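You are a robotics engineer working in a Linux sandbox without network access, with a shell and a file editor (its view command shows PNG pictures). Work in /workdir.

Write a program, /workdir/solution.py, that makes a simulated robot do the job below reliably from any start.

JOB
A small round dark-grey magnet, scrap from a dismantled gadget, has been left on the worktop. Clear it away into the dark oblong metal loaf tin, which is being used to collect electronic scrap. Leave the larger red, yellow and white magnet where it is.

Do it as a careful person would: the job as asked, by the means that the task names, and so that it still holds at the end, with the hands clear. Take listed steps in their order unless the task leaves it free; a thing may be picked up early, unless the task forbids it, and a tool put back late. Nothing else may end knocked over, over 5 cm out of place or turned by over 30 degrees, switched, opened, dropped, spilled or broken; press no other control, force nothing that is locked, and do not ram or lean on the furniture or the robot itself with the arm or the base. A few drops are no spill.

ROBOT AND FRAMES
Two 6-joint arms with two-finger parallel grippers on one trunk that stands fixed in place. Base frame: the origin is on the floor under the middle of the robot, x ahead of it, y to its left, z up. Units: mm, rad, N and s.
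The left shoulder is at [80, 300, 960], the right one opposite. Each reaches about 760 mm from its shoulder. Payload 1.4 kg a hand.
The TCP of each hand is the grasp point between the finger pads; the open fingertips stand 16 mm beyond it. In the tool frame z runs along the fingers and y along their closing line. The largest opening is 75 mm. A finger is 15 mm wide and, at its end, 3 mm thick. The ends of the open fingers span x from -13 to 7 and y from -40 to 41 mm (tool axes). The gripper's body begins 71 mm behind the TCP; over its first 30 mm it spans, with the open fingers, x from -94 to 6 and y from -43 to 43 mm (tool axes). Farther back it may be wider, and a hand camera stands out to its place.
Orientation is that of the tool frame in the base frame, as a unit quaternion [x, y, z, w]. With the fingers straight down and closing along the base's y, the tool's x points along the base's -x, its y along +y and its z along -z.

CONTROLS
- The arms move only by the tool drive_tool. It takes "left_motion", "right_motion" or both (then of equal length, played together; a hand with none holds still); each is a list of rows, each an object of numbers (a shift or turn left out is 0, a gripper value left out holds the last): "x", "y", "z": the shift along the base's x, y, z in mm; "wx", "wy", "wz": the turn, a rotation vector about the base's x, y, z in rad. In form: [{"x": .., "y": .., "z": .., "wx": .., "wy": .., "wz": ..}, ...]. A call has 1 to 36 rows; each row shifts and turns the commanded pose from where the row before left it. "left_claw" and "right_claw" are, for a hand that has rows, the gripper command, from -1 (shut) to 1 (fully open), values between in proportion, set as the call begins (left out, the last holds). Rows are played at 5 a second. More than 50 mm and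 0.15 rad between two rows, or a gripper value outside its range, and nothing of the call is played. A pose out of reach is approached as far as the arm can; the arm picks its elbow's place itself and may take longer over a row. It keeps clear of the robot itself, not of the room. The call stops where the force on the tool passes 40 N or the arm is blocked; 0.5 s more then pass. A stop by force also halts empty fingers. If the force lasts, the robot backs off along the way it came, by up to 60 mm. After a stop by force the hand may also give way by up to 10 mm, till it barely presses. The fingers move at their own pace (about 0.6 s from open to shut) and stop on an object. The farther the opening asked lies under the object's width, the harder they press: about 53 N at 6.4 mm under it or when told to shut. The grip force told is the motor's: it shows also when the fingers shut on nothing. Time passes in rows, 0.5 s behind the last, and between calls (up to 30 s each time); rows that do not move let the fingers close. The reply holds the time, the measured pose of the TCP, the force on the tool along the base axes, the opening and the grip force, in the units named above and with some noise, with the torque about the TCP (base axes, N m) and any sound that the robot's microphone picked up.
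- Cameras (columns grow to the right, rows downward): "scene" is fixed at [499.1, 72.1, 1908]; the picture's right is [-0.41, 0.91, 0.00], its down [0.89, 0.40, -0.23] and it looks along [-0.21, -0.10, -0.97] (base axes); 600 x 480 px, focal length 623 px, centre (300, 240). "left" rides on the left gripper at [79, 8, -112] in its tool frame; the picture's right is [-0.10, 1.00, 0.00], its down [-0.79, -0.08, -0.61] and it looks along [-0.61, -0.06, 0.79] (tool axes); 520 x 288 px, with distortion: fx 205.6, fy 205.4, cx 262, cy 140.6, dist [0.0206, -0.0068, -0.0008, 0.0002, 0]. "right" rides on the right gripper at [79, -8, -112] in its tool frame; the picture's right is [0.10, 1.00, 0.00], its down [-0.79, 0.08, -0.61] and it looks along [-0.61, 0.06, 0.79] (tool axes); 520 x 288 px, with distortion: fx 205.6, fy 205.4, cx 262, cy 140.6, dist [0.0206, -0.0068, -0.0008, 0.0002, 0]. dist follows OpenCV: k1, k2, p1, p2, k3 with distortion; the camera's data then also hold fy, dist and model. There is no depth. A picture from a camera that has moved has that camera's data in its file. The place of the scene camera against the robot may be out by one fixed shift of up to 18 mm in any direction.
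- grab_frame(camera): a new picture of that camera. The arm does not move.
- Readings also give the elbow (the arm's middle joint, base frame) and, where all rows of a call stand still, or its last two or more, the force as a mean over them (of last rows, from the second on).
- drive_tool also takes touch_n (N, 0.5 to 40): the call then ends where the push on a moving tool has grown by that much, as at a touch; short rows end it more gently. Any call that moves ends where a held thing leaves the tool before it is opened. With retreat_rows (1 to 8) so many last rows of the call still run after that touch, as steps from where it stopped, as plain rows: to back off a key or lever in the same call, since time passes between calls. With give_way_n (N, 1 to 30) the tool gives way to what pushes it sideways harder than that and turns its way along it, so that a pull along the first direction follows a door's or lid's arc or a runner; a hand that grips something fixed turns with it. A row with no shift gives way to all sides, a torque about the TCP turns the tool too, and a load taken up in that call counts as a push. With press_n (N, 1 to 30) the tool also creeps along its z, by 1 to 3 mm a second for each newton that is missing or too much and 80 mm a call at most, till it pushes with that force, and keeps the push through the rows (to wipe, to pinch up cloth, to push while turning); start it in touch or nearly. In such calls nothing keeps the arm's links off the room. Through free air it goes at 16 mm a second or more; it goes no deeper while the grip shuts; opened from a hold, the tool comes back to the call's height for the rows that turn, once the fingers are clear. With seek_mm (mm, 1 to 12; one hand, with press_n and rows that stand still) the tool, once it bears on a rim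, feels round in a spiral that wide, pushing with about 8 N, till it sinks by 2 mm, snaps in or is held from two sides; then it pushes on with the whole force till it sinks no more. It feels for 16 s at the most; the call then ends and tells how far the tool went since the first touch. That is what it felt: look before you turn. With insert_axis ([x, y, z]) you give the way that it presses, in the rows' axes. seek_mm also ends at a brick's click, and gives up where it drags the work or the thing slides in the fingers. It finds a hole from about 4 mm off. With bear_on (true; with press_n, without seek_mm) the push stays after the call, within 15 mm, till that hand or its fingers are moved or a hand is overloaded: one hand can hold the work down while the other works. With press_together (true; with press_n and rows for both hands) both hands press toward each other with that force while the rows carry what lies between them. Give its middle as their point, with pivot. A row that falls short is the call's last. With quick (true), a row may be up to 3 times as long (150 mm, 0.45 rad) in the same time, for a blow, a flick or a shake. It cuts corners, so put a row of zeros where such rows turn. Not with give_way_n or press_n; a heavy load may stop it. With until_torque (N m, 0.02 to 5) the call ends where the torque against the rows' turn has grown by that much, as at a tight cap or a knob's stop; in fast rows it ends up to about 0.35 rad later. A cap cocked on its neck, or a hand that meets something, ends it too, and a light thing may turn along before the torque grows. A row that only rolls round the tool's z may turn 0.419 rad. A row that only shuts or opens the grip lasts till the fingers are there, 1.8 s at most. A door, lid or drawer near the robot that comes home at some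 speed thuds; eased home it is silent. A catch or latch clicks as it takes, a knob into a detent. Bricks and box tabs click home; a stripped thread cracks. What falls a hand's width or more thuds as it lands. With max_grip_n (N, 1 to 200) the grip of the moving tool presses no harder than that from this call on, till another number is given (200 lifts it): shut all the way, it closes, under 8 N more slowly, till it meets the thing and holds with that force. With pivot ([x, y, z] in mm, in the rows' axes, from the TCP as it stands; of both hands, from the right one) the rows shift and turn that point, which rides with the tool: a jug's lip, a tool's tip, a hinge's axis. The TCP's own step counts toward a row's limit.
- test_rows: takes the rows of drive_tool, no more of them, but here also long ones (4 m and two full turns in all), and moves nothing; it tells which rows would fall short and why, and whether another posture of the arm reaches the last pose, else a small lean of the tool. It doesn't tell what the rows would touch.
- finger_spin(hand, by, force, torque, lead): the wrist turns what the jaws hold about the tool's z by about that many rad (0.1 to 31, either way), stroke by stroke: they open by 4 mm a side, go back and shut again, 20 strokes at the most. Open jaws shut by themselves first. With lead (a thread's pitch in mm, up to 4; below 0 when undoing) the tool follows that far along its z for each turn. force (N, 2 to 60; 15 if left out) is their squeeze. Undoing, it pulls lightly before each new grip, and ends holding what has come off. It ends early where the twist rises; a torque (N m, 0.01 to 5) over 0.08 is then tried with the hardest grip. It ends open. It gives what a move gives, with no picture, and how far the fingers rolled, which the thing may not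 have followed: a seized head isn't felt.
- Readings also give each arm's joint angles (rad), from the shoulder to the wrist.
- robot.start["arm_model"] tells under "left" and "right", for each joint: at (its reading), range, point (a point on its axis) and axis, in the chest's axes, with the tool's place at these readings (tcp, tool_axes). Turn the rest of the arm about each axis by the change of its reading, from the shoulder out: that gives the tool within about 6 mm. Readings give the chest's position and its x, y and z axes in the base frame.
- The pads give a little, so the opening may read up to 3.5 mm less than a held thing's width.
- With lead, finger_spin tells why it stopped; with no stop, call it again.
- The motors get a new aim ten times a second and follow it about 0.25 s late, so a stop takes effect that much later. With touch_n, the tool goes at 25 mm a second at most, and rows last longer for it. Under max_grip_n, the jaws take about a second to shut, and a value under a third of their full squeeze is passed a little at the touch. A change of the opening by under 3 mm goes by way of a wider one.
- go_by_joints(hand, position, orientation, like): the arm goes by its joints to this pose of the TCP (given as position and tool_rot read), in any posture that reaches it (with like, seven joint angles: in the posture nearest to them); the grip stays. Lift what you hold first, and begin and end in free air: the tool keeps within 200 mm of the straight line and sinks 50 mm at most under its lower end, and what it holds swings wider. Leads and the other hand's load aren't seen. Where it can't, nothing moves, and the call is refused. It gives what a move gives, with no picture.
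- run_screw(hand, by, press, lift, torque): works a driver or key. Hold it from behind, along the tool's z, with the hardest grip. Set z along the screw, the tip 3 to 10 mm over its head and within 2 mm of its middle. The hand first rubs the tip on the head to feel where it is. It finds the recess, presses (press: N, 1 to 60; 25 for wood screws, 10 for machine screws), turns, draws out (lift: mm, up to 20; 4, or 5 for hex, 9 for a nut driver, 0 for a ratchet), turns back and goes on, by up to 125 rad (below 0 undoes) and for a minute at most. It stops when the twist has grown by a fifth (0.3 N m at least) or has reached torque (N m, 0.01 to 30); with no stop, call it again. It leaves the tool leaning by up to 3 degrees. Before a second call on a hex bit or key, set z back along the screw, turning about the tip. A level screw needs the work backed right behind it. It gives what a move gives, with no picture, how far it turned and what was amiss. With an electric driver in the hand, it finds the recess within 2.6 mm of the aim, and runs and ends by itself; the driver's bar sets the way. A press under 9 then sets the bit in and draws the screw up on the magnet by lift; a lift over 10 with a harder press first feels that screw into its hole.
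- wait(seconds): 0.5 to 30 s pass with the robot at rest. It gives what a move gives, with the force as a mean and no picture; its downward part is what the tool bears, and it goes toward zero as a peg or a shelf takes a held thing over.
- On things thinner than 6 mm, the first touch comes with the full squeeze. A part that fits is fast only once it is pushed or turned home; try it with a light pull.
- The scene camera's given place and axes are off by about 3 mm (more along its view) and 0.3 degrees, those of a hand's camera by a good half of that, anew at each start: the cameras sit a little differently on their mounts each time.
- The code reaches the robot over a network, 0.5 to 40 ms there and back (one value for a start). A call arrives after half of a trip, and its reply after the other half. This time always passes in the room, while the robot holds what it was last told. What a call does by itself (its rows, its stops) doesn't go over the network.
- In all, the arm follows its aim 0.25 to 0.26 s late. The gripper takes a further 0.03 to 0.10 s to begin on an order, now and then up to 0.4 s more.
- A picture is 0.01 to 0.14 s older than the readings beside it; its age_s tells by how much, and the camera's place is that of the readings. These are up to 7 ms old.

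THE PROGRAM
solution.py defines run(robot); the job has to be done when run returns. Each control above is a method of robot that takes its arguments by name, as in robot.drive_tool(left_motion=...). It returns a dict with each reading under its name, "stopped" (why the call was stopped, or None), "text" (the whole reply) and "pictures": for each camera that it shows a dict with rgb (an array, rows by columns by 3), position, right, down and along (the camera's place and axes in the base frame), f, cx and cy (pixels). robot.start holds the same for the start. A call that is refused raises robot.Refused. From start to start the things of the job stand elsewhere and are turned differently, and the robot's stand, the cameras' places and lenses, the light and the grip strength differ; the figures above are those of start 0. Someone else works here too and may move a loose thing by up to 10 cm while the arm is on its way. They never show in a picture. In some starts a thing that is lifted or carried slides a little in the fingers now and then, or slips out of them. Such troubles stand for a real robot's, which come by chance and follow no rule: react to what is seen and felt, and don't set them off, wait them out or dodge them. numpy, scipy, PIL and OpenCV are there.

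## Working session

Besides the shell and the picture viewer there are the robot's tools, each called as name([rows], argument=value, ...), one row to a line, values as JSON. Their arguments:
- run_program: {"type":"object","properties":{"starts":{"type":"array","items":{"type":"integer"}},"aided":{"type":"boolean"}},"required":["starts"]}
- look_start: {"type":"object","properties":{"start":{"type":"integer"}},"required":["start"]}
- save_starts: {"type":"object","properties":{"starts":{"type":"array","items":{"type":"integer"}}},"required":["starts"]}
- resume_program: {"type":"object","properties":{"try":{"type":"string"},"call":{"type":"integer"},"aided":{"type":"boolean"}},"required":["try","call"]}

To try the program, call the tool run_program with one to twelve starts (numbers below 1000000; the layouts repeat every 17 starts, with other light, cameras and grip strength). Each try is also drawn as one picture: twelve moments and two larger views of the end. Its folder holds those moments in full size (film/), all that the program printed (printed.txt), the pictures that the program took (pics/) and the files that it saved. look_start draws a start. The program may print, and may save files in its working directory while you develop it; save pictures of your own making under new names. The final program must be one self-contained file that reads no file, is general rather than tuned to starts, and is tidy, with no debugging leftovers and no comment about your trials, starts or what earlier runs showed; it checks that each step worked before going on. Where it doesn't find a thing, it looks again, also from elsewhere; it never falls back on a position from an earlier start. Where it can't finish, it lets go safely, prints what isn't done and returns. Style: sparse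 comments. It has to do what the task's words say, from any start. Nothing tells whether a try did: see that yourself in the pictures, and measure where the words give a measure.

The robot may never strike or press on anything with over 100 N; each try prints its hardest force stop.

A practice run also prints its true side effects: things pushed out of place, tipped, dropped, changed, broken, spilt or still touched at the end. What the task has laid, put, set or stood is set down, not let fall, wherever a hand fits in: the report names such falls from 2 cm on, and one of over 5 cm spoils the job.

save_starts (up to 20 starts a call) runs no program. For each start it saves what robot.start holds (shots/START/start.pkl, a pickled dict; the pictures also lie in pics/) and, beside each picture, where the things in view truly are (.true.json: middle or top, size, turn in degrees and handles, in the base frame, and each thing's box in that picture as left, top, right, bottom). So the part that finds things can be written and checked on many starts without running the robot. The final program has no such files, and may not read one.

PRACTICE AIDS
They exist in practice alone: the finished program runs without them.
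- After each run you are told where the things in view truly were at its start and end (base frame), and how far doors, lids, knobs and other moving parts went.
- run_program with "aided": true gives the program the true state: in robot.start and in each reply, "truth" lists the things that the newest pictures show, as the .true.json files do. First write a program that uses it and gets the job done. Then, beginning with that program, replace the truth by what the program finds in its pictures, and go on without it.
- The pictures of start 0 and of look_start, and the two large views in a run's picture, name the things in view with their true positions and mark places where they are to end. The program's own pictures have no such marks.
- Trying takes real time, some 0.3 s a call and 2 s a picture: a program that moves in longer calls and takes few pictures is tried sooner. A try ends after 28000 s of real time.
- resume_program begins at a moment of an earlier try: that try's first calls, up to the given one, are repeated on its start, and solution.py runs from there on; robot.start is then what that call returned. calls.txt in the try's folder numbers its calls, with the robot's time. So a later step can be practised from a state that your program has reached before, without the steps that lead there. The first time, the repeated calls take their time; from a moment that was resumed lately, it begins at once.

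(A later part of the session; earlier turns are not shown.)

View /workdir/m0.png

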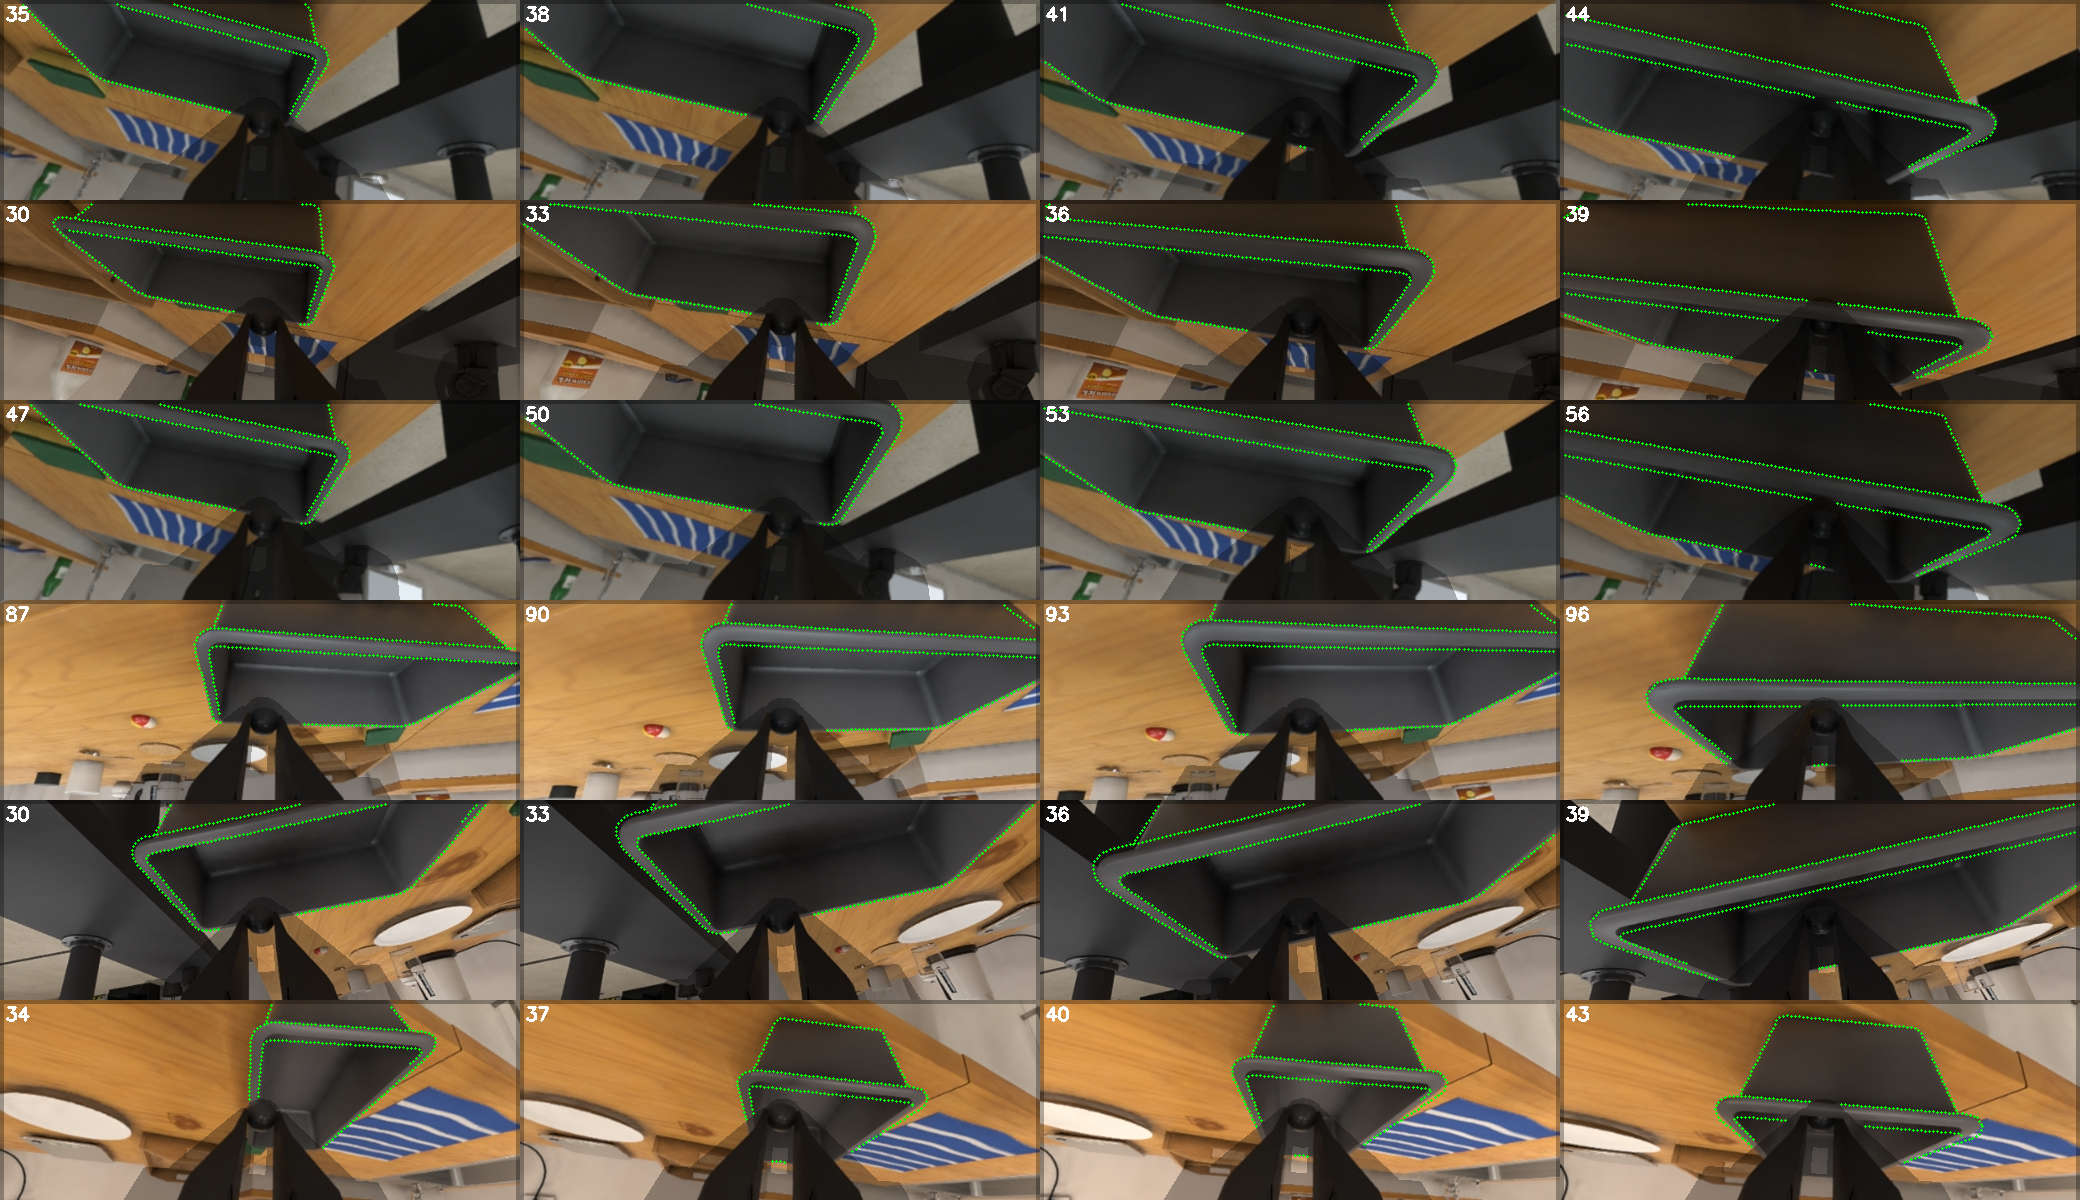

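```bash
cd /workdir && ls && wc -l src/*.py && cat src/a_head.py src/b_shapes.py src/c_view.py
```

```text
aided1.py
build.sh
clear.py
core.py
core_old.py
geo.py
kin.py
m0.png
m1.png
m2.png
mag.pkl
pics
reach.py
rep.sh
runs
sheet.py
shots
show.py
solution.py
src
start0
tin.pkl
tlib.py
tmag.py
tmag2.py
tplan.py
tscene.py
ttin.py
ttin2.py
ttin3.py
vis.py
   42 src/a_head.py
   45 src/b_shapes.py
  195 src/c_view.py
   95 src/d_find.py
  113 src/e_plan.py
   92 src/f_arm.py
  235 src/g_job.py
   64 src/z_dev.py
  881 total
"""Clears the small grey magnet from the worktop into the loaf tin.

The scene camera finds the things, a hand's camera guides the last stretch, and the
heights are settled by touch. Lengths are in mm, angles in rad.
"""
from types import SimpleNamespace

import cv2
import numpy as np
from scipy.ndimage import distance_transform_edt, gaussian_filter1d, map_coordinates
from scipy.spatial.transform import Rotation as Rot

UP = np.array([0., 0., 1.])
SIGN = {'left': 1, 'right': -1}
WORKTOP = 910.
TIN_HEIGHT = 70.
TIN_FLOOR = 4.
CLUTTER_HEIGHT = 25.
LENS = np.array([79., 0., -112.])
CRUISE = 1030.
HOVER = 92.
PICK_OPENING = 44.
RELEASE_OPENING = 32.
HELD_WIDTH = (9., 25.)
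GRIP_FORCE = 25.
AMPLE_ROOM = 22.
LEAST_ROOM = 2.
ROUNDS = 8
ROUND_EDGE = 0.012
LOOKOUTS = ((400, 320, -0.2), (380, 80, -0.3), (540, 300, -1.1), (480, 60, 0.4))
STILL = {'z': 0.}
SCENE_SIGMA = (4, 4, 0, 0.05, 0, 0, 0)
LOOKOUT_SIGMA = (10, 10, 3, 0.1, 0.01, 0.01, 0)
HAND_SIGMA = (13, 13, 9, 0, 0.06, 0.06, 0.06)
CELL = 2.
GRID = np.stack(np.meshgrid(np.arange(150, 900, CELL), np.arange(-600, 600, CELL), indexing='ij'), -1)


class Setback(Exception):
    """A step did not work out."""


# Shapes. A pose is x, y, z of a thing's foot, its yaw, and the error of the hand's read orientation.

def ring(half_length, half_width, corner, z, n=6):
    a = (np.arange(4)[:, None] + np.linspace(0, 1, n)).ravel() * np.pi / 2
    sx, sy = np.repeat([1, -1, -1, 1], n), np.repeat([1, 1, -1, -1], n)
    return np.stack([sx * (half_length - corner) + corner * np.cos(a),
                     sy * (half_width - corner) + corner * np.sin(a), np.full_like(a, z)], -1)


def disc(radius, z):
    return ring(radius, radius, radius, z, 9)


BALL = np.vstack([disc(np.cos(a), np.sin(a)) for a in np.linspace(-1.3, 1.3, 5)])
MAGNET = [np.vstack([disc(10.5, 0), disc(10.5, 6)]
                    + [disc(10.3 * np.cos(a), 6 + 8 * np.sin(a)) for a in np.linspace(0.25, 1.5, 6)])]
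TIN = [np.vstack([ring(121 + out, 61 + out, 12 + out, z) for out, z in ((0, 62), (3, 63), (4, 66), (3, 69), (0, 70))]),
       np.vstack([ring(106, 46, 8, 0), ring(118, 58, 10, 64)]),
       ring(116, 56.5, 7, 69.5)]


def pose_at(xy, yaw=0., z=WORKTOP):
    return np.array([xy[0], xy[1], z, yaw, 0, 0, 0], float)


def placed(points, pose):
    return points @ Rot.from_rotvec(UP * pose[3]).as_matrix().T + pose[:3]


def beyond_rim(xy, tin):
    """Level distance from the tin's outer edge, below zero inside."""
    d, c, s = xy - tin[:2], np.cos(tin[3]), np.sin(tin[3])
    a = np.abs(d[..., 0] * c + d[..., 1] * s) - 110
    b = np.abs(d[..., 1] * c - d[..., 0] * s) - 50
    return np.hypot(a.clip(0), b.clip(0)) + np.minimum(np.maximum(a, b), 0) - 15


def tin_gap(points, tin):
    """Distance from the tin's walls."""
    r, z = beyond_rim(points[..., :2], tin), points[..., 2] - tin[2]
    side = np.maximum(-21 + 13 * (z / TIN_HEIGHT).clip(0, 1) - r, r)
    above = z - TIN_HEIGHT
    return np.hypot(side.clip(0), above.clip(0)) + np.minimum(np.maximum(side, above), 0)


# Pictures

def sample(image, uv, outside=np.nan):
    """The image at these pixels."""
    rows = uv.reshape(-1, uv.shape[-2], 2).astype(np.float32)
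    return cv2.remap(image, rows, None, cv2.INTER_LINEAR, borderValue=[outside] * 4).reshape(uv.shape[:-1] + image.shape[2:])


def ramp(value, low, high):
    return ((value - low) / (high - low)).clip(0, 1)


class View:
    """A picture with maps of its wood, its dark grey and what the robot leaves free."""

    def __init__(self, picture, arms, carrier=None):
        self.rgb = picture['rgb'].astype(np.float32)
        self.eye = np.array(picture['position'], float)
        self.axes = np.array([picture[k] for k in ('right', 'down', 'along')], float)
        self.focal = np.array([picture['f'], picture.get('fy', picture['f'])])
        self.centre = np.array([picture['cx'], picture['cy']])
        self.k1, self.k2 = picture.get('dist', (0, 0))[:2]
        self.pivot = self.eye if carrier is None else carrier.p

        r, g, b = np.moveaxis(cv2.GaussianBlur(self.rgb, (0, 0), 0.7) + 1, -1, 0)
        woody = (b < 0.58 * r) & (g > 0.55 * r) & (g < 0.85 * r) & (r > 40)
        level = np.percentile(r[woody], 65) if woody.sum() > 200 else 170.
        top = np.maximum(np.maximum(r, g), b)
        chroma = (top - np.minimum(np.minimum(r, g), b)) / (0.6 * top + 0.2 * level)
        self.grey = (ramp(chroma, 0.52, 0.3) * ramp(top / level, 0.85, 0.65)).astype(np.float32)
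        self.wood = ramp(b / r, 0.68, 0.52) * ramp(g / r, 0.4, 0.5) * ramp(g / r, 0.92, 0.84) * ramp(r / level, 0.15, 0.3)

        self.free = np.zeros_like(self.grey)
        self.free[4:-4, 4:-4] = 1
        for arm in arms:
            for part in arm.fingers() if arm is carrier else arm.links():
                self.free[self.covered(part, 2)] = 0

    def align(self, seen, known):
        """Moves the camera so that a thing seen at one pose comes to lie at its known one."""
        tilt = Rot.from_rotvec(seen[4:]).as_matrix()
        self.eye = self.pivot + tilt @ (self.eye - self.pivot) - (seen - known)[:3]
        self.axes = self.axes @ tilt.T

    def local(self, points, tilt=(0, 0, 0)):
        points = self.pivot + (points - self.pivot) @ Rot.from_rotvec(tilt).as_matrix()
        return (points - self.eye) @ self.axes.T

    def project(self, points, tilt=(0, 0, 0)):
        q = self.local(points, tilt)
        xy = q[..., :2] / np.maximum(q[..., 2:], 1.)
        r2 = np.minimum((xy * xy).sum(-1, keepdims=True), 2.5)
        return xy * (1 + self.k1 * r2 + self.k2 * r2 * r2) * self.focal + self.centre

    def pixels(self, points, pose):
        return self.project(placed(points, pose), pose[4:])

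    def covered(self, points, margin):
        """Mask of the points' convex hull."""
        mask = np.zeros(self.grey.shape, np.uint8)
        points = points[self.local(points)[:, 2] > 15]
        if len(points) > 2:
            hull = cv2.convexHull(self.project(points).round().astype(np.int32))
            cv2.fillConvexPoly(mask, hull, 1)
            cv2.polylines(mask, [hull], True, 1, 2 * margin)
        return mask > 0

    def from_above(self, image, z):
        """The image laid on GRID at this height."""
        points = np.dstack([GRID, np.full(GRID.shape[:2], z)])
        return sample(image.astype(np.float32), self.project(points), 0) * (self.local(points)[..., 2] > 30)


def silhouette(view, part, pose, spacing):
    """A convex part's outline in the undistorted picture: its corners, and evenly spaced points with their normals."""
    part = np.vstack([part + t * (np.roll(part, 1, 0) - part) for t in (0, 0.25, 0.5, 0.75)])
    q = view.local(placed(part, pose), pose[4:])
    part, q = part[q[:, 2] > 15], q[q[:, 2] > 15]
    if len(q) < 10:
        return None
    flat = (q[:, :2] / q[:, 2:] * view.focal).astype(np.float32)
    i = cv2.convexHull(flat, returnPoints=False)[:, 0]
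    j = np.roll(i, -1)
    edge = flat[j] - flat[i]
    length = np.linalg.norm(edge, axis=1) + 1e-6
    ends = np.cumsum(length)
    s = np.arange(0, ends[-1], spacing)
    k = np.searchsorted(ends, s, side='right').clip(0, len(i) - 1)
    t = (1 - (ends[k] - s) / length[k])[:, None]
    w = t * q[i[k], 2:] / (t * q[i[k], 2:] + (1 - t) * q[j[k], 2:])
    points = part[i[k]] * (1 - w) + part[j[k]] * w
    return SimpleNamespace(hull=flat[i], flat=flat[i[k]] + t * edge[k], points=points,
                           normals=edge[k, ::-1] * [1, -1] / length[k, None], sense=np.zeros(len(k)),
                           keep=sample(view.free, view.pixels(points, pose), 0) > 0.5)


def outline(view, shape, pose, spacing):
    """Visible edge points, their outward normals, and whether it gets lighter (1) or darker (-1) that way.

    A sense of 0 marks the outer outline, where anything may lie behind.
    """
    parts = [silhouette(view, part, pose, spacing) for part in shape]
    if None in parts:
        return np.zeros((0, 3)), np.zeros((0, 2)), np.zeros(0)
    if shape is TIN:
        def depth(part, within):
            return np.array([cv2.pointPolygonTest(within.hull, uv, True) for uv in part.flat.tolist()])

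        rim, body, mouth = parts
        rim.sense[depth(rim, body) > 3] = -1
        body.keep &= depth(body, rim) < 0
        mouth.keep &= depth(mouth, rim) > 6
        mouth.sense[:] = 1
    return (np.concatenate([getattr(part, name)[part.keep] for part in parts]) for name in ('points', 'normals', 'sense'))


def edges(view, uv, normals, sense, span):
    """Offset along each normal to the best edge, and its strength."""
    s = np.arange(-span - 4, span + 4.01, 0.5)
    line = uv[:, None] + s[:, None] * normals[:, None]
    grey = sample(view.grey, line)
    inner, outer = (grey[:, :-16] + grey[:, 4:-12]) / 2, (grey[:, 12:-4] + grey[:, 16:]) / 2
    colour = sample(view.rgb, line, 0)
    red, green, blue = np.moveaxis(gaussian_filter1d(colour, 1.6, axis=1, order=1)[:, 8:-8], -1, 0)
    sense = sense[:, None]
    slope = np.where(sense, 1.4 * (sense * blue).clip(0), np.hypot(red, green))
    contrast = ramp(slope / (gaussian_filter1d(colour[..., 1], 3, axis=1)[:, 8:-8] + 10), 0.01, 0.05)
    strength = np.nan_to_num(np.where(sense, 0.7 * contrast, np.maximum(inner - outer, contrast * (0.3 + 0.2 * inner))))
    s, rows = s[8:-8], np.arange(len(uv))
    k = np.argmax(strength * np.sqrt(slope) * np.exp(-0.5 * (s / span) ** 2), axis=1).clip(1, len(s) - 2)
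    for _ in range(3):
        k = (k - 1 + np.argmax([slope[rows, k + d] for d in (-1, 0, 1)], axis=0)).clip(1, len(s) - 2)
    a, b, c = (slope[rows, k + d] for d in (-1, 0, 1))
    return s[k] + 0.25 * ((a - c) / np.minimum(a - 2 * b + c, -1e-6)).clip(-1, 1), strength[rows, k]


class Track:
    """A thing's pose and its covariance, refined by fitting its edges to pictures."""

    def __init__(self, shape, pose, sigma):
        self.shape, self.pose, self.cov = shape, pose.copy(), np.diag(np.square(sigma) + 1e-10)
        self.spacing, self.gap, self.spans = (4, 6, (8, 5, 4, 3)) if shape is TIN else (1.5, 3, (5, 3, 2, 2))

    def loosen(self, shift, turn):
        self.cov = self.cov + np.diag(np.square([shift] * 3 + [0] + [turn] * 3))

    def linearised(self, view, root, x):
        """The edges at x, a step from the pose in units of its uncertainty, and how they move with x."""
        pose = self.pose + root @ x
        points, normals, sense = outline(view, self.shape, pose, self.spacing)
        uv = view.pixels(points, pose)
        return uv, normals, sense, np.stack([(view.pixels(points, pose + 0.01 * d) - uv) * 100 for d in root.T], -1)

    def search(self, view, root):
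        """A coarse match by sampling."""
        soft = cv2.GaussianBlur(view.grey, (0, 0), 0.6 * self.gap)
        down, across = np.gradient(cv2.GaussianBlur(np.log(view.rgb[..., 2] + 10), (0, 0), 0.35 * self.gap))
        rng = np.random.default_rng(0)
        x = np.zeros(7)
        for spread, count in ((1.2, 4000), (0.7, 1500), (0.4, 1500), (0.2, 800), (0.1, 500), (0.05, 500)):
            uv, normals, sense, slopes = self.linearised(view, root, x)
            if len(uv) < 12:
                break
            steps = spread * np.vstack([np.zeros(7), rng.normal(size=(count, 7))])
            at = uv + (steps @ slopes.reshape(-1, 7).T).reshape(len(steps), -1, 2)
            darker = sample(soft, at - self.gap * normals) - sample(soft, at + self.gap * normals)
            rise = (sample(across, at) * normals[:, 0] + sample(down, at) * normals[:, 1]) / 0.06
            match = np.where(sense, 0.7 * (sense * rise).clip(-0.5, 1), darker + 0.4 * np.abs(rise).clip(0, 1))
            x = x + steps[np.argmax(np.nan_to_num(match).mean(1) - 0.003 * ((x + steps) ** 2).sum(1))]
        return x

    def update(self, view, needed=0.55):
        """Takes the picture in if that share of the edges is found in it."""
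        root = np.linalg.cholesky(self.cov)
        x = self.search(view, root)
        for span in self.spans:
            uv, normals, sense, slopes = self.linearised(view, root, x)
            if len(uv) < 12:
                return False
            slopes = np.einsum('ni,nij->nj', normals, slopes)
            offset, strength = edges(view, uv, normals, sense, span)
            dx = np.zeros(7)
            for scale in (span, span / 2, span / 4, span / 4):
                weight = strength / (1 + ((offset - slopes @ dx) / scale) ** 2) ** 2 / (span / 2) ** 2
                information = slopes.T @ (slopes * weight[:, None]) + np.eye(7)
                dx = np.linalg.solve(information, slopes.T @ (weight * offset) - x)
            x = x + dx
        self.share = np.mean((np.abs(offset - slopes @ dx) < span / 2) & (strength > 0.2))
        if self.share < needed or np.linalg.norm(x) > 7:
            return False
        self.pose = self.pose + root @ x
        self.cov = root @ np.linalg.inv(information) @ root.T
        return True
```

```bash
cd /workdir && cat src/d_find.py src/e_plan.py
```

```text
# Finding things

def mean_over(image, mask):
    return cv2.filter2D(image, -1, (mask / mask.sum()).astype(np.float32), borderType=cv2.BORDER_CONSTANT)


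def patch(half, step):
    s = np.arange(-half, half + 1, step)
    return np.stack(np.meshgrid(s, s, indexing='ij'), -1)


def peak(score):
    return np.unravel_index(np.argmax(score), score.shape)


def opened(mask, size):
    return cv2.morphologyEx(mask.astype(np.uint8), cv2.MORPH_OPEN, np.ones((size, size), np.uint8)) > 0


def find_tin(view, sigma):
    """The pose of a grey oblong of the tin's size with wood round it, or None."""
    grey, wood = (view.from_above(m * view.free, WORKTOP + TIN_HEIGHT)[::2, ::2] for m in (view.grey, view.wood))
    guesses = []
    for yaw in np.radians(np.arange(0, 180, 5)):
        d = beyond_rim(patch(160, 2 * CELL), pose_at((0, 0), yaw))
        score = mean_over(grey - 2 * wood, d < -4) + mean_over(wood - grey, (d > 4) & (d < 24))
        guesses.append((score.max(), pose_at(GRID[::2, ::2][peak(score)], yaw)))
    score, pose = max(guesses, key=lambda guess: guess[0])
    track = Track(TIN, pose, sigma)
    return track.pose if score > 0.8 and track.update(view) else None


def find_magnet(view, tin, sigma):
    """The pose of a small grey disc on the wood, or None."""
    free = view.free * ~view.covered(placed(np.vstack(TIN), tin), 1)
    grey, wood = (view.from_above(m * free, WORKTOP + 7) for m in (view.grey, view.wood))
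    r = np.linalg.norm(patch(26, CELL), axis=-1)
    score = mean_over(grey - wood, r < 9) + mean_over(wood - 2 * grey, (r > 16) & (r < 26))
    score[mean_over(grey, r < 9) < 0.4] = 0
    for _ in range(4):
        if score.max() < 0.9:
            break
        xy = GRID[peak(score)]
        track = Track(MAGNET, pose_at(xy), sigma)
        if track.update(view):
            return track.pose
        score[np.linalg.norm(GRID - xy, axis=-1) < 30] = 0
    return None


def round_thing_in(view, tin):
    """How strongly a round edge of the magnet's size shows on the tin's floor."""
    light = view.from_above(np.log(view.rgb.mean(-1) + 10), WORKTOP + TIN_FLOOR + 6)
    slope = np.gradient(cv2.GaussianBlur(light, (0, 0), 0.6))
    xy = patch(16, CELL)
    r = np.linalg.norm(xy, axis=-1)
    sectors = []
    for a in np.arange(8) * np.pi / 4:
        sector = (r > 7) & (r < 14) & (xy @ [np.cos(a), np.sin(a)] > 0.9 * r)
        radial, across = slope[0] * np.cos(a) + slope[1] * np.sin(a), slope[1] * np.cos(a) - slope[0] * np.sin(a)
        sectors.append(mean_over((np.abs(radial) - np.abs(across)).astype(np.float32), sector))
    seen = view.from_above(view.free * view.covered(placed(ring(113, 53, 8, TIN_HEIGHT), tin), 1), WORKTOP + 10) > 0.9
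    return np.sort(sectors, axis=0)[1][seen & (beyond_rim(GRID, tin) < -26)].max(initial=0)


class Survey:
    """Where the tin, the magnet, the worktop's edge and other things are."""

    def __init__(self, view, tin, magnet):
        self.tin, self.magnet = tin, magnet
        known = view.free * ~view.covered(placed(np.vstack(TIN), tin), 4)
        wood, known = view.from_above(view.wood, WORKTOP) > 0.5, view.from_above(known, WORKTOP) > 0.9
        top = np.zeros(wood.shape, np.uint8)
        cv2.fillConvexPoly(top, cv2.convexHull(cv2.findNonZero(opened(wood, 9).astype(np.uint8))), 1)
        self.inset = CELL * distance_transform_edt(top)
        self.front = GRID[top > 0][:, 0].min()
        others = self.inset > 10
        if magnet is not None:
            others &= np.linalg.norm(GRID - magnet[:2], axis=-1) > 22
        self.bare = CELL * distance_transform_edt(~opened(others & known & ~wood, 4))
        self.steady = others & (view.from_above(view.free * (view.wood < 0.1), WORKTOP) > 0.9)

    @staticmethod
    def at(field, points):
        return map_coordinates(field, np.moveaxis((points[..., :2] - GRID[0, 0]) / CELL, -1, 0), order=1, mode='nearest')

    def gap(self, points):
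        above = (points[..., 2] - WORKTOP - CLUTTER_HEIGHT).clip(0)
        return np.minimum(tin_gap(points, self.tin), np.hypot(self.at(self.bare, points), above) + 6)

    def changed(self, view):
        """The area in which wood shows where a thing stood."""
        return opened(self.steady & (view.from_above(view.wood, WORKTOP) > 0.8), 2).sum() * CELL ** 2


# Planning

def shoulder(side):
    return np.array([60., 300. * SIGN[side], 960.])


def level(v):
    v = v * [1, 1, 0]
    return v / np.linalg.norm(v, axis=-1, keepdims=True)


def tool_axes(yaw, pitch, roll=0.):
    """Fingers pointing down and leaning by pitch toward the heading yaw."""
    angles = np.stack(np.broadcast_arrays(yaw, roll, -np.asarray(pitch)), -1)
    return Rot.from_euler('ZXY', angles).as_matrix() * [-1, 1, -1]


def reachable(side, p, R, margin=1.):
    """From the arm's link lengths and the ranges of its wrist."""
    w = p - 166.3 * R[..., 2] - 44 * R[..., 0] - shoulder(side)
    out = level(w)
    lean = np.arctan2((R[..., 2] * out).sum(-1), -R[..., 2, 2])
    r = np.hypot(w[..., 0], w[..., 1]) - 20 - 74 * np.sin(lean)
    h = w[..., 2] + 74 * np.cos(lean)
    d = np.hypot(r, h)
    bend = np.arccos(((252.2 ** 2 + d * d - 264 ** 2) / (2 * 252.2 * d)).clip(-1, 1))
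    wrist = np.pi / 2 + np.arctan2(h, r) - bend - 0.24 - lean
    unrolled = -out * np.cos(lean)[..., None] - UP * np.sin(lean)[..., None]
    return ((d > 200) & (d < 514 - 6 * margin) & (np.abs(wrist) < 1.55 - 0.07 * margin)
            & ((unrolled * R[..., 0]).sum(-1) > -0.3))


def hand_points(side, opening):
    """Points on the hand in its tool frame and their radii; the last is the camera."""
    finger = np.vstack([np.linspace(a, b, n) for a, b, n in (
        ((6, 3, 16), (12, 28, -50), 8), ((-8, 3, 16), (-45, 28, -35), 7),
        ((-45, 28, -35), (-90, 28, -45), 5), ((12, 28, -62), (-45, 28, -45), 4))]) + [0, opening / 2, 0]
    half = np.vstack([finger, np.linspace((10, 46, -62), (-94, 46, -62), 7)])
    body = np.vstack([half, half * [1, -1, 1]] + [np.linspace((10, -46, z), (10, 46, z), 6) for z in (-62, -90)])
    stick = np.linspace((-10, 0, -120), (86, 8 * SIGN[side], -121), 8)
    return np.vstack([body, stick]), np.r_[np.zeros(len(body)), np.full(7, 8.), 18.]


def over_foot(R):
    """From the magnet's foot to the TCP, with the fingertips on the surface and the pads across its middle."""
    pitch = np.arcsin(-R[..., 2:, 0])
    return -R @ [6., 0, 16] + level(R[..., 0]) * (10.3 - 13 * pitch)


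def plan(arm, survey, spots, opening, watch=False, near=None):
    """The roomiest way for the hand down to one of the spots, or None. With watch, its camera should see the spot."""
    ahead = spots.mean(0) - shoulder(arm.side)
    yaw, pitch, roll = (np.radians(g.ravel()) for g in np.meshgrid(
        np.arange(-90, 91, 10), np.arange(21, 49, 3), [0] if len(spots) == 1 else [-8, 0, 8]))
    axes = tool_axes(np.arctan2(ahead[1], ahead[0]) + yaw, pitch, roll)
    cost = 2 * np.abs(yaw) + 12 * np.abs(roll) + 8 * np.abs(pitch - 0.45)
    if near is not None:
        cost += 10 * Rot.from_matrix(axes @ near.T).magnitude()
    places = spots[:, None] + over_foot(axes)
    i, j = np.nonzero(reachable(arm.side, *arm.as_read(places, axes)))
    if not len(i):
        return None
    points, radii = hand_points(arm.side, opening)

    def room(p, R):
        at = p[..., None, :] + points @ np.swapaxes(R, -1, -2)
        return np.minimum((survey.gap(at) - radii).min(-1), at[..., -1, 2] - radii[-1] - WORKTOP)

    chunks = [slice(k, k + 2000) for k in range(0, len(i), 2000)]
    promise = np.concatenate([room(places[i[c], j[c]], axes[j[c]]) for c in chunks]).clip(None, AMPLE_ROOM) - cost[j]
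    best = None
    for k in np.argsort(-promise)[:300]:
        if best and promise[k] <= best.score:
            break
        spot, p, R = spots[i[k]], places[i[k], j[k]], axes[j[k]]
        for lean in (0.3, 0.45, 0.6, 0.15, 0.):
            way = UP + lean * level(shoulder(arm.side) - p)
            line = p + np.linspace(0, 110, 12)[:, None] * way
            if not reachable(arm.side, *arm.as_read(line, R)).all():
                continue
            clear = room(line, R).min()
            sights = np.linspace(line[[0, 3, 6]] + R @ LENS, spot, 20)
            blind = (tin_gap(sights, survey.tin).min(0) < 6).sum() if watch else 0
            score = min(clear, AMPLE_ROOM) - cost[j[k]] - 5 * blind
            if best is None or score > best.score + 0.01:
                best = SimpleNamespace(score=score, clear=clear, spot=spot, p=p, R=R, way=way, blind=blind)
    return best


def plan_pick(arm, survey, foot, near=None):
    return plan(arm, survey, foot[None, :3], PICK_OPENING, True, near)


def plan_place(arm, survey, near=None):
    floor = np.mgrid[-70:71:10, -18:19:6, :1].reshape(3, -1).T + UP * TIN_FLOOR
    return plan(arm, survey, placed(floor, survey.tin), RELEASE_OPENING, False, near)


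def plan_set_down(giver, taker, survey):
    """A way to a bare spot on the worktop from which the taker can pick the magnet up."""
    far = np.max([np.linalg.norm(GRID - shoulder(arm.side)[:2], axis=-1) for arm in (giver, taker)], axis=0)
    room = np.minimum.reduce([survey.bare + 40, beyond_rim(GRID, survey.tin), 2 * survey.inset - 40])
    score = room.clip(None, 110) - 0.6 * (far - 500).clip(0) - 0.02 * far
    options = []
    for _ in range(5):
        xy = GRID[peak(score)]
        score[np.linalg.norm(GRID - xy, axis=-1) < 35] = -np.inf
        give, take = (plan_pick(arm, survey, pose_at(xy)) for arm in (giver, taker))
        if give and take and min(give.clear, take.clear) > 10:
            options.append((give.score + take.score - len(options), give))
    return max(options, key=lambda option: option[0])[1] if options else None
```

```bash
cd /workdir && cat src/f_arm.py src/g_job.py src/z_dev.py build.sh rep.sh
```

```text
# Moving

class Arm:
    def __init__(self, robot, side):
        self.robot, self.side = robot, side
        self.holding = False
        self.way_out = UP
        self.shift, self.tilt = np.zeros(3), np.eye(3)
        self.read(robot.start)

    def read(self, reply):
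        self.p = np.array(reply[self.side + '_position'], float)
        self.R = Rot.from_quat(reply[self.side + '_tool_rot']).as_matrix()
        self.elbow = np.array(reply[self.side + '_elbow'], float)
        self.width = reply[self.side + '_gripper_width']

    def as_read(self, p, R):
        """The readings at which the hand has this pose in the scene camera's frame."""
        return p + self.shift, self.tilt.T @ R

    def aim(self, foot, R):
        """The position to be read with the fingers round a magnet at this foot."""
        return foot + self.shift + over_foot(self.tilt @ R)

    def fingers(self):
        """Convex parts of the gripper, as its own camera sees them."""
        finger = np.array([(7, -2, 18), (7, 5, 18), (-13, -2, 18), (14, 30, -48), (14, -1, -48),
                           (-90, -1, -40), (-90, 30, -40), (14, 30, -62)]) + [0, self.width / 2, 0]
        parts = [finger, finger * [1, -1, 1], np.array([(x, y, z) for x in (14, -90) for y in (-50, 50) for z in (-50, -95)])]
        if self.holding:
            parts.append(16 * BALL + [0, 0, 14])
        return [part @ self.R.T + self.p for part in parts]

    def links(self):
        """Convex parts that amply enclose the whole arm."""
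        tip, palm, wrist, camera = self.p + np.array([(0, 0, 0), (-40, 0, -70), (-60, 0, -180), LENS]) @ self.R.T
        pairs = [(tip, 30 + self.width / 2, palm, 90), (palm, 90, wrist, 105), (wrist, 40, camera, 45),
                 (wrist, 90, self.elbow, 80), (self.elbow, 80, shoulder(self.side), 80)]
        return [np.vstack([a + ra * BALL, b + rb * BALL]) for a, ra, b, rb in pairs]

    def drive(self, rows, **options):
        reply = self.robot.drive_tool(**{self.side + '_motion': rows}, **options)
        self.read(reply)
        if reply['stopped']:
            self.read(self.robot.wait(seconds=1))
        if self.holding and self.width < HELD_WIDTH[0]:
            self.holding = False
            raise Setback('the magnet slipped out of the fingers')
        if reply['stopped']:
            raise Setback(f'the {self.side} arm stopped: {reply["stopped"]}')

    def move(self, *points, R=None, step=30.):
        """Goes through the points, turning to R on the way to the first."""
        turn = np.zeros(3) if R is None else Rot.from_matrix(R @ self.R.T).as_rotvec()
        rows, at = [], self.p
        for point in points:
            n = int(np.ceil(max(1, np.linalg.norm(point - at) / step, np.linalg.norm(turn) / 0.1)))
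            rows += [dict(zip(('x', 'y', 'z', 'wx', 'wy', 'wz'), (np.r_[point - at, turn] / n).tolist()))] * n
            at, turn = point, np.zeros(3)
        for k in range(0, len(rows), 35):
            self.drive(rows[k:k + 35] + [STILL])

    def grip(self, opening):
        self.holding = False
        self.drive([STILL] * 2, max_grip_n=GRIP_FORCE, **{self.side + '_claw': opening / 37.5 - 1})

    def touch_down(self, lowest):
        """Goes down in short steps until the hand lags behind them."""
        aim = self.p[2]
        while self.p[2] > lowest:
            aim -= 4
            self.drive([{'z': -2.}] * 2 + [STILL])
            if self.p[2] - aim > 7:
                return
        raise Setback('the hand met no surface')

    def rise(self):
        """Leaves by the way it came, after a straight lift that takes up the joints' friction."""
        if self.p[2] < WORKTOP + 50:
            self.move(self.p + 28 * UP, step=7)
        for _ in range(2):
            if self.p[2] < CRUISE - 12:
                self.move(self.p + (CRUISE - self.p[2]) * self.way_out, step=15)
        self.way_out = UP

    def park(self, x=270.):
        target = np.array([x, 430 * SIGN[self.side], 1060])
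        if np.linalg.norm(target - self.p) > 30:
            self.rise()
            self.move(target, R=tool_axes(0, 0.35))


# The job

class Job:
    def __init__(self, robot):
        self.robot = robot
        self.arms = [Arm(robot, side) for side in SIGN]
        self.survey = None

    def holder(self):
        return next((arm for arm in self.arms if arm.holding), None)

    def look(self, arm=None):
        camera = arm.side if arm else 'scene'
        return View(self.robot.grab_frame(camera=camera)['pictures'][camera], self.arms, arm)

    def stand_back(self):
        """Parks both hands; one that holds the magnet stays over the worktop."""
        for arm in self.arms:
            if not arm.holding and arm.width < RELEASE_OPENING - 5:
                arm.grip(RELEASE_OPENING)
            arm.park(self.survey.front + 60 if arm.holding else 270.)

    def views(self, scene):
        """The scene camera's picture, then pictures of the worktop from the free hands."""
        yield scene
        for arm in self.arms:
            if not arm.holding:
                side = SIGN[arm.side]
                for x, y, yaw in LOOKOUTS:
                    arm.move(np.array([x, side * y, 1070.]), R=tool_axes(side * yaw, 0.4))
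                    yield self.look(arm)
                arm.park()

    def locate_tin(self, scene):
        for view in self.views(scene):
            tin = find_tin(view, SCENE_SIGMA if view is scene else LOOKOUT_SIGMA)
            if tin is not None:
                return pose_at(tin, tin[3])
        raise Setback('the tin is not to be seen')

    def locate_magnet(self, scene, tin):
        """Its pose on the worktop, or None if it lies in the tin."""
        for view in self.views(scene):
            aligned = view is scene
            if not aligned:
                track = Track(TIN, tin, HAND_SIGMA)
                aligned = track.update(view)
                view.align(track.pose, tin)
            magnet = find_magnet(view, tin, SCENE_SIGMA if view is scene else LOOKOUT_SIGMA)
            if magnet is not None:
                return pose_at(magnet)
            if aligned and round_thing_in(view, tin) > ROUND_EDGE:
                return None
        raise Setback('the magnet is not to be seen')

    def take_survey(self):
        """Returns whether the job is done."""
        self.stand_back()
        scene = self.look()
        tin = self.locate_tin(scene)
        self.stand_back()
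        magnet = None if self.holder() else self.locate_magnet(scene, tin)
        self.stand_back()
        self.survey = Survey(scene, tin, magnet)
        return magnet is None and not self.holder()

    def choose(self):
        """The arm that picks, the arm that places, and their ways."""
        holder, survey = self.holder(), self.survey
        places = {arm: plan_place(arm, survey) for arm in self.arms}
        options = []
        for giver in [holder] if holder else self.arms:
            pick = None if holder else plan_pick(giver, survey, survey.magnet)
            if not holder and (pick is None or pick.clear < LEAST_ROOM):
                continue
            for taker, place in places.items():
                if place and place.clear >= LEAST_ROOM:
                    worth = 1.5 * min(place.clear, 10) + 0.1 * place.score - 4 * (taker is not giver)
                    options.append((worth + (0.4 * pick.score if pick else 0), giver, taker, pick, place))
        if not options:
            raise Setback('no hand has room to do it')
        return max(options, key=lambda option: option[0])[1:]

    def check_scene(self):
        if self.survey.changed(self.look()) > 150:
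            raise Setback('something on the worktop has been moved')

    def viewpoint(self, arm, way):
        """A place high above the way from which the hand's camera has its end well in view."""
        p = way.p + (CRUISE + 5 - way.p[2]) * way.way
        back = level(way.R[:, 0])
        lens = p + way.R @ LENS - way.spot
        steepest = np.arcsin(-way.R[2, 0]) + 0.3
        p = p + back * (30 if arm.holding else max(30, lens[2] * np.tan(steepest) - lens @ back))
        for _ in range(12):
            if not reachable(arm.side, *arm.as_read(p, way.R)):
                p = p + 8 * level(shoulder(arm.side) - p)
        if arm.holding:
            p[0] = max(p[0], min(self.survey.front + 40, way.p[0]))
        return p

    def sight(self, arm, track, thing, may_be_hidden):
        """Corrects the arm's idea of where it is by a picture of the thing."""
        if track.update(self.look(arm)):
            arm.shift, arm.tilt = track.pose[:3] - thing[:3], Rot.from_rotvec(track.pose[4:]).as_matrix()
        elif not may_be_hidden:
            arm.shift, arm.tilt = np.zeros(3), np.eye(3)
            raise Setback(f'the {"tin" if track.shape is TIN else "magnet"} is not where it was')

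    def approach(self, arm, way, shape, thing, heights, replan):
        """Comes down the way in stages, guided by the hand's camera."""
        p, R = arm.as_read(self.viewpoint(arm, way), way.R)
        arm.move(p, R=R)
        track = Track(shape, np.r_[thing[:3] + arm.shift, thing[3], Rot.from_matrix(arm.tilt).as_rotvec()], HAND_SIGMA)
        for stage, height in enumerate(heights):
            high = stage < 2
            self.check_scene()
            self.sight(arm, track, thing, not high and (way.blind or shape is TIN))
            detour = []
            line = way.p + np.array([[0], [50], [HOVER]]) * way.way
            if high and not reachable(arm.side, *arm.as_read(line, way.R), margin=0.5).all():
                way = replan(way.R)
                if way is None or way.clear < LEAST_ROOM:
                    raise Setback(f'the {arm.side} hand has no room')
                detour = [way.p + HOVER * way.way + arm.shift]
            p, R = arm.as_read(way.p, way.R)
            if not high and (height < 25 or not reachable(arm.side, p, R, margin=0)):
                R = arm.R
            turn = Rot.from_matrix(R @ arm.R.T).magnitude()
            track.loosen(0.8 + 15 * turn, 0.004 + 0.15 * turn)
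            target = arm.aim(way.spot, R) + height * way.way
            arm.way_out = way.way
            arm.move(*detour, target, R=R, step=15 if height > 25 else 6)
            if stage and arm.p[2] - target[2] > 16:
                raise Setback('something is in the way of the hand')
        return way, track

    def pick(self, arm, way):
        survey = self.survey
        arm.grip(PICK_OPENING)
        way, track = self.approach(arm, way, MAGNET, survey.magnet, (HOVER, 55, 30, 15),
                                   lambda near: plan_pick(arm, survey, survey.magnet, near))
        self.sight(arm, track, survey.magnet, way.blind)
        lead = np.zeros(3)
        for _ in range(3):
            target = arm.aim(way.spot, arm.R)
            arm.move(target + lead + 5 * way.way, step=4)
            arm.touch_down(target[2] - 18)
            track.loosen(2, 0.01)
            self.sight(arm, track, survey.magnet, way.blind)
            miss = arm.aim(way.spot, arm.R) - arm.p
            self.note('miss', miss @ -level(arm.R[:, 0]), miss @ arm.R[:, 1], miss[2], np.degrees(np.arcsin(-(arm.tilt @ arm.R)[2, :2])))
            if abs(miss @ level(arm.R[:, 0])) < 5 and abs(miss @ arm.R[:, 1]) < 8 and miss[2] > -9:
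                break
            lead += 0.7 * miss * [1, 1, 0]
            arm.move(arm.p + 38 * UP, step=7)
        else:
            raise Setback('the fingers do not get round the magnet')
        arm.grip(0)
        arm.drive([STILL] * 2)
        if not HELD_WIDTH[0] < arm.width < HELD_WIDTH[1]:
            arm.grip(PICK_OPENING)
            raise Setback('the fingers did not get the magnet')
        arm.holding = True
        arm.rise()

    def release(self, arm, way):
        """Lowers the magnet until it rests on the way's spot, and lets go."""
        target = arm.aim(way.spot, arm.R)
        arm.move(target + 8 * way.way, step=5)
        arm.touch_down(target[2] - 30)
        self.note('rest', arm.p - target)
        if arm.p[2] - target[2] > 18:
            raise Setback('something holds the hand up')
        arm.grip(RELEASE_OPENING)
        if arm.width < RELEASE_OPENING - 5:
            raise Setback('the fingers did not open')
        arm.rise()

    def place(self, arm, way):
        survey = self.survey
        way, _ = self.approach(arm, way, TIN, survey.tin, (HOVER, 62, 40, 22), lambda near: plan_place(arm, survey, near))
        self.release(arm, way)

    def set_down(self, giver, taker):
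        way = plan_set_down(giver, taker, self.survey)
        if way is None:
            raise Setback('there is no free spot on the worktop')
        p, R = giver.as_read(way.p, way.R)
        giver.move(p + (CRUISE - p[2]) * way.way, R=R)
        self.check_scene()
        giver.way_out = way.way
        giver.move(p + 60 * way.way, R=R, step=15)
        giver.move(p + 28 * way.way, step=10)
        self.release(giver, way)

    def advance(self):
        """Takes the magnet to the tin, or to where the other hand can take it there."""
        giver, taker, pick, place = self.choose()
        if pick:
            self.pick(giver, pick)
        if giver is taker:
            self.place(giver, place)
        else:
            self.set_down(giver, taker)

    def give_up(self):
        """Leaves the magnet on the worktop and the hands clear."""
        for _ in range(3):
            try:
                if self.holder():
                    self.take_survey()
                    self.set_down(self.holder(), self.holder())
                self.stand_back()
                return
            except (Setback, self.robot.Refused) as trouble:
                print(f'Setback: {trouble}.')

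    def note(self, *a):
        pass


def run(robot):
    job = Job(robot)
    for rounds_left in range(ROUNDS, -1, -1):
        try:
            if job.take_survey():
                print('Done: the small magnet lies in the tin.')
                return
            if rounds_left:
                job.advance()
        except (Setback, robot.Refused) as trouble:
            print(f'Setback: {trouble}.')
    job.give_up()
    print('Not done: the small magnet has not been seen in the tin.')


# ---- development wrapper
import pickle, builtins, traceback
np.set_printoptions(precision=1, suppress=True, linewidth=200)
_LOG = []
_out = open('out.txt', 'w')
def _say(*a):
    _out.write(' '.join(('%.2f' % x if isinstance(x, float) else str(x)) for x in a) + '\n'); _out.flush()
def print(*a):
    _say('##', *a); builtins.print(*a)
Job.note = lambda self, *a: _say('NOTE', *a)
class _Spy:
    def __init__(s, robot):
        s.r, s.start, s.Refused, s.last, s.n, s.t = robot, robot.start, robot.Refused, robot.start, 0, None
    def __getattr__(s, name):
        def call(**k):
            r = getattr(s.r, name)(**k); s.n += 1
            if name == 'grab_frame':
                _LOG.append(('pic', k['camera'], r, dict(s.pose)))
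            else:
                side = 'left' if 'left_motion' in k else 'right'
                if name == 'wait': _say('  wait', r['left_gripper_width'], r['right_gripper_width']); return r
                rows = k.get(side + '_motion', [])
                d = np.array([sum(x.get(c, 0) for x in rows) for c in 'xyz'])
                p = np.array(r[side + '_position']); p0 = np.array(s.pose[side + '_position'])
                s.pose.update({a: b for a, b in r.items() if a.startswith(('left_', 'right_'))})
                _say(' ', s.n, r['clock'], side[0], 'd', d, 'err', p - p0 - d, 'p', p, 'F', np.array(r[side + '_force']), 'w', r[side + '_gripper_width'], r['stopped'] or '',
                     *[l for l in r['text'].split('\n') if 'reach' in l or 'sound' in l or 'heard' in l])
                _LOG.append(('move', side, r, k))
            if 'truth' in r:
                t = [(o['name'][:4], o['centre'], o.get('yaw'), o.get('tilt')) for o in r['truth'] if o['name'] == 'loaf tin' or (o['name'] == 'fridge magnet' and o['size'][0] < 30)]
                for x in t:
                    if s.seen.get(x[0]) != x: _say('   TRUTH', x); s.seen[x[0]] = x
            return r
        return call
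_update = Track.update
def _upd(self, view, *a):
    self.share = 0.
    ok = _update(self, view, *a)
    _say('   fit', 'tin' if self.shape is TIN else 'mag', ok, float(self.share), self.pose[:3], np.degrees(self.pose[3:]), 'sd', np.sqrt(np.diag(self.cov)) * [1, 1, 1, 57, 57, 57, 57])
    if _LOG and _LOG[-1][0] == 'pic': _LOG[-1][3].setdefault('fits', []).append(('tin' if self.shape is TIN else 'mag', ok, self.pose.copy()))
    return ok
Track.update = _upd
_plan = plan
def plan(arm, survey, spots, *a):
    w = _plan(arm, survey, spots, *a)
    _say('   plan', arm.side, 'pick' if len(spots) == 1 else 'place', *(['None'] if w is None else ['clear', float(w.clear), 'score', float(w.score), 'blind', w.blind, w.spot, 'yaw/pitch/roll', np.degrees([np.arctan2(-w.R[1, 0], -w.R[0, 0]), *np.arcsin(-w.R[2, :2])]), 'lean', float(np.hypot(*w.way[:2]))]))
    return w
_changed = Survey.changed
def _chg(self, view):
    c = _changed(self, view)
    if c: _say('   changed', c)
    return c
Survey.changed = _chg
_round = round_thing_in
def round_thing_in(*a):
    c = _round(*a); _say('   round', '%.4f' % c); return c
_run = run
def run(robot):
    s = _Spy(robot); s.seen = {}; s.pose = {a: b for a, b in robot.start.items() if a.startswith(('left_', 'right_'))}
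    try: _run(s)
    except Exception: _say(traceback.format_exc()); raise
    finally: pickle.dump(_LOG, open('log.pkl', 'wb'))
cd /workdir; cat src/[a-g]_*.py > core.py
if [ "$1" = final ]; then cp core.py solution.py; else cat core.py src/z_dev.py > solution.py; fi
python3 -c "import core"
for d in $(ls -d runs/$1_* | sort -t t -k3 -n); do echo "== $d"; grep -E "NOTE|##|changed|False|round|wait|Error|sound|heard" $d/out.txt | cut -c1-${2:-130}; done
```

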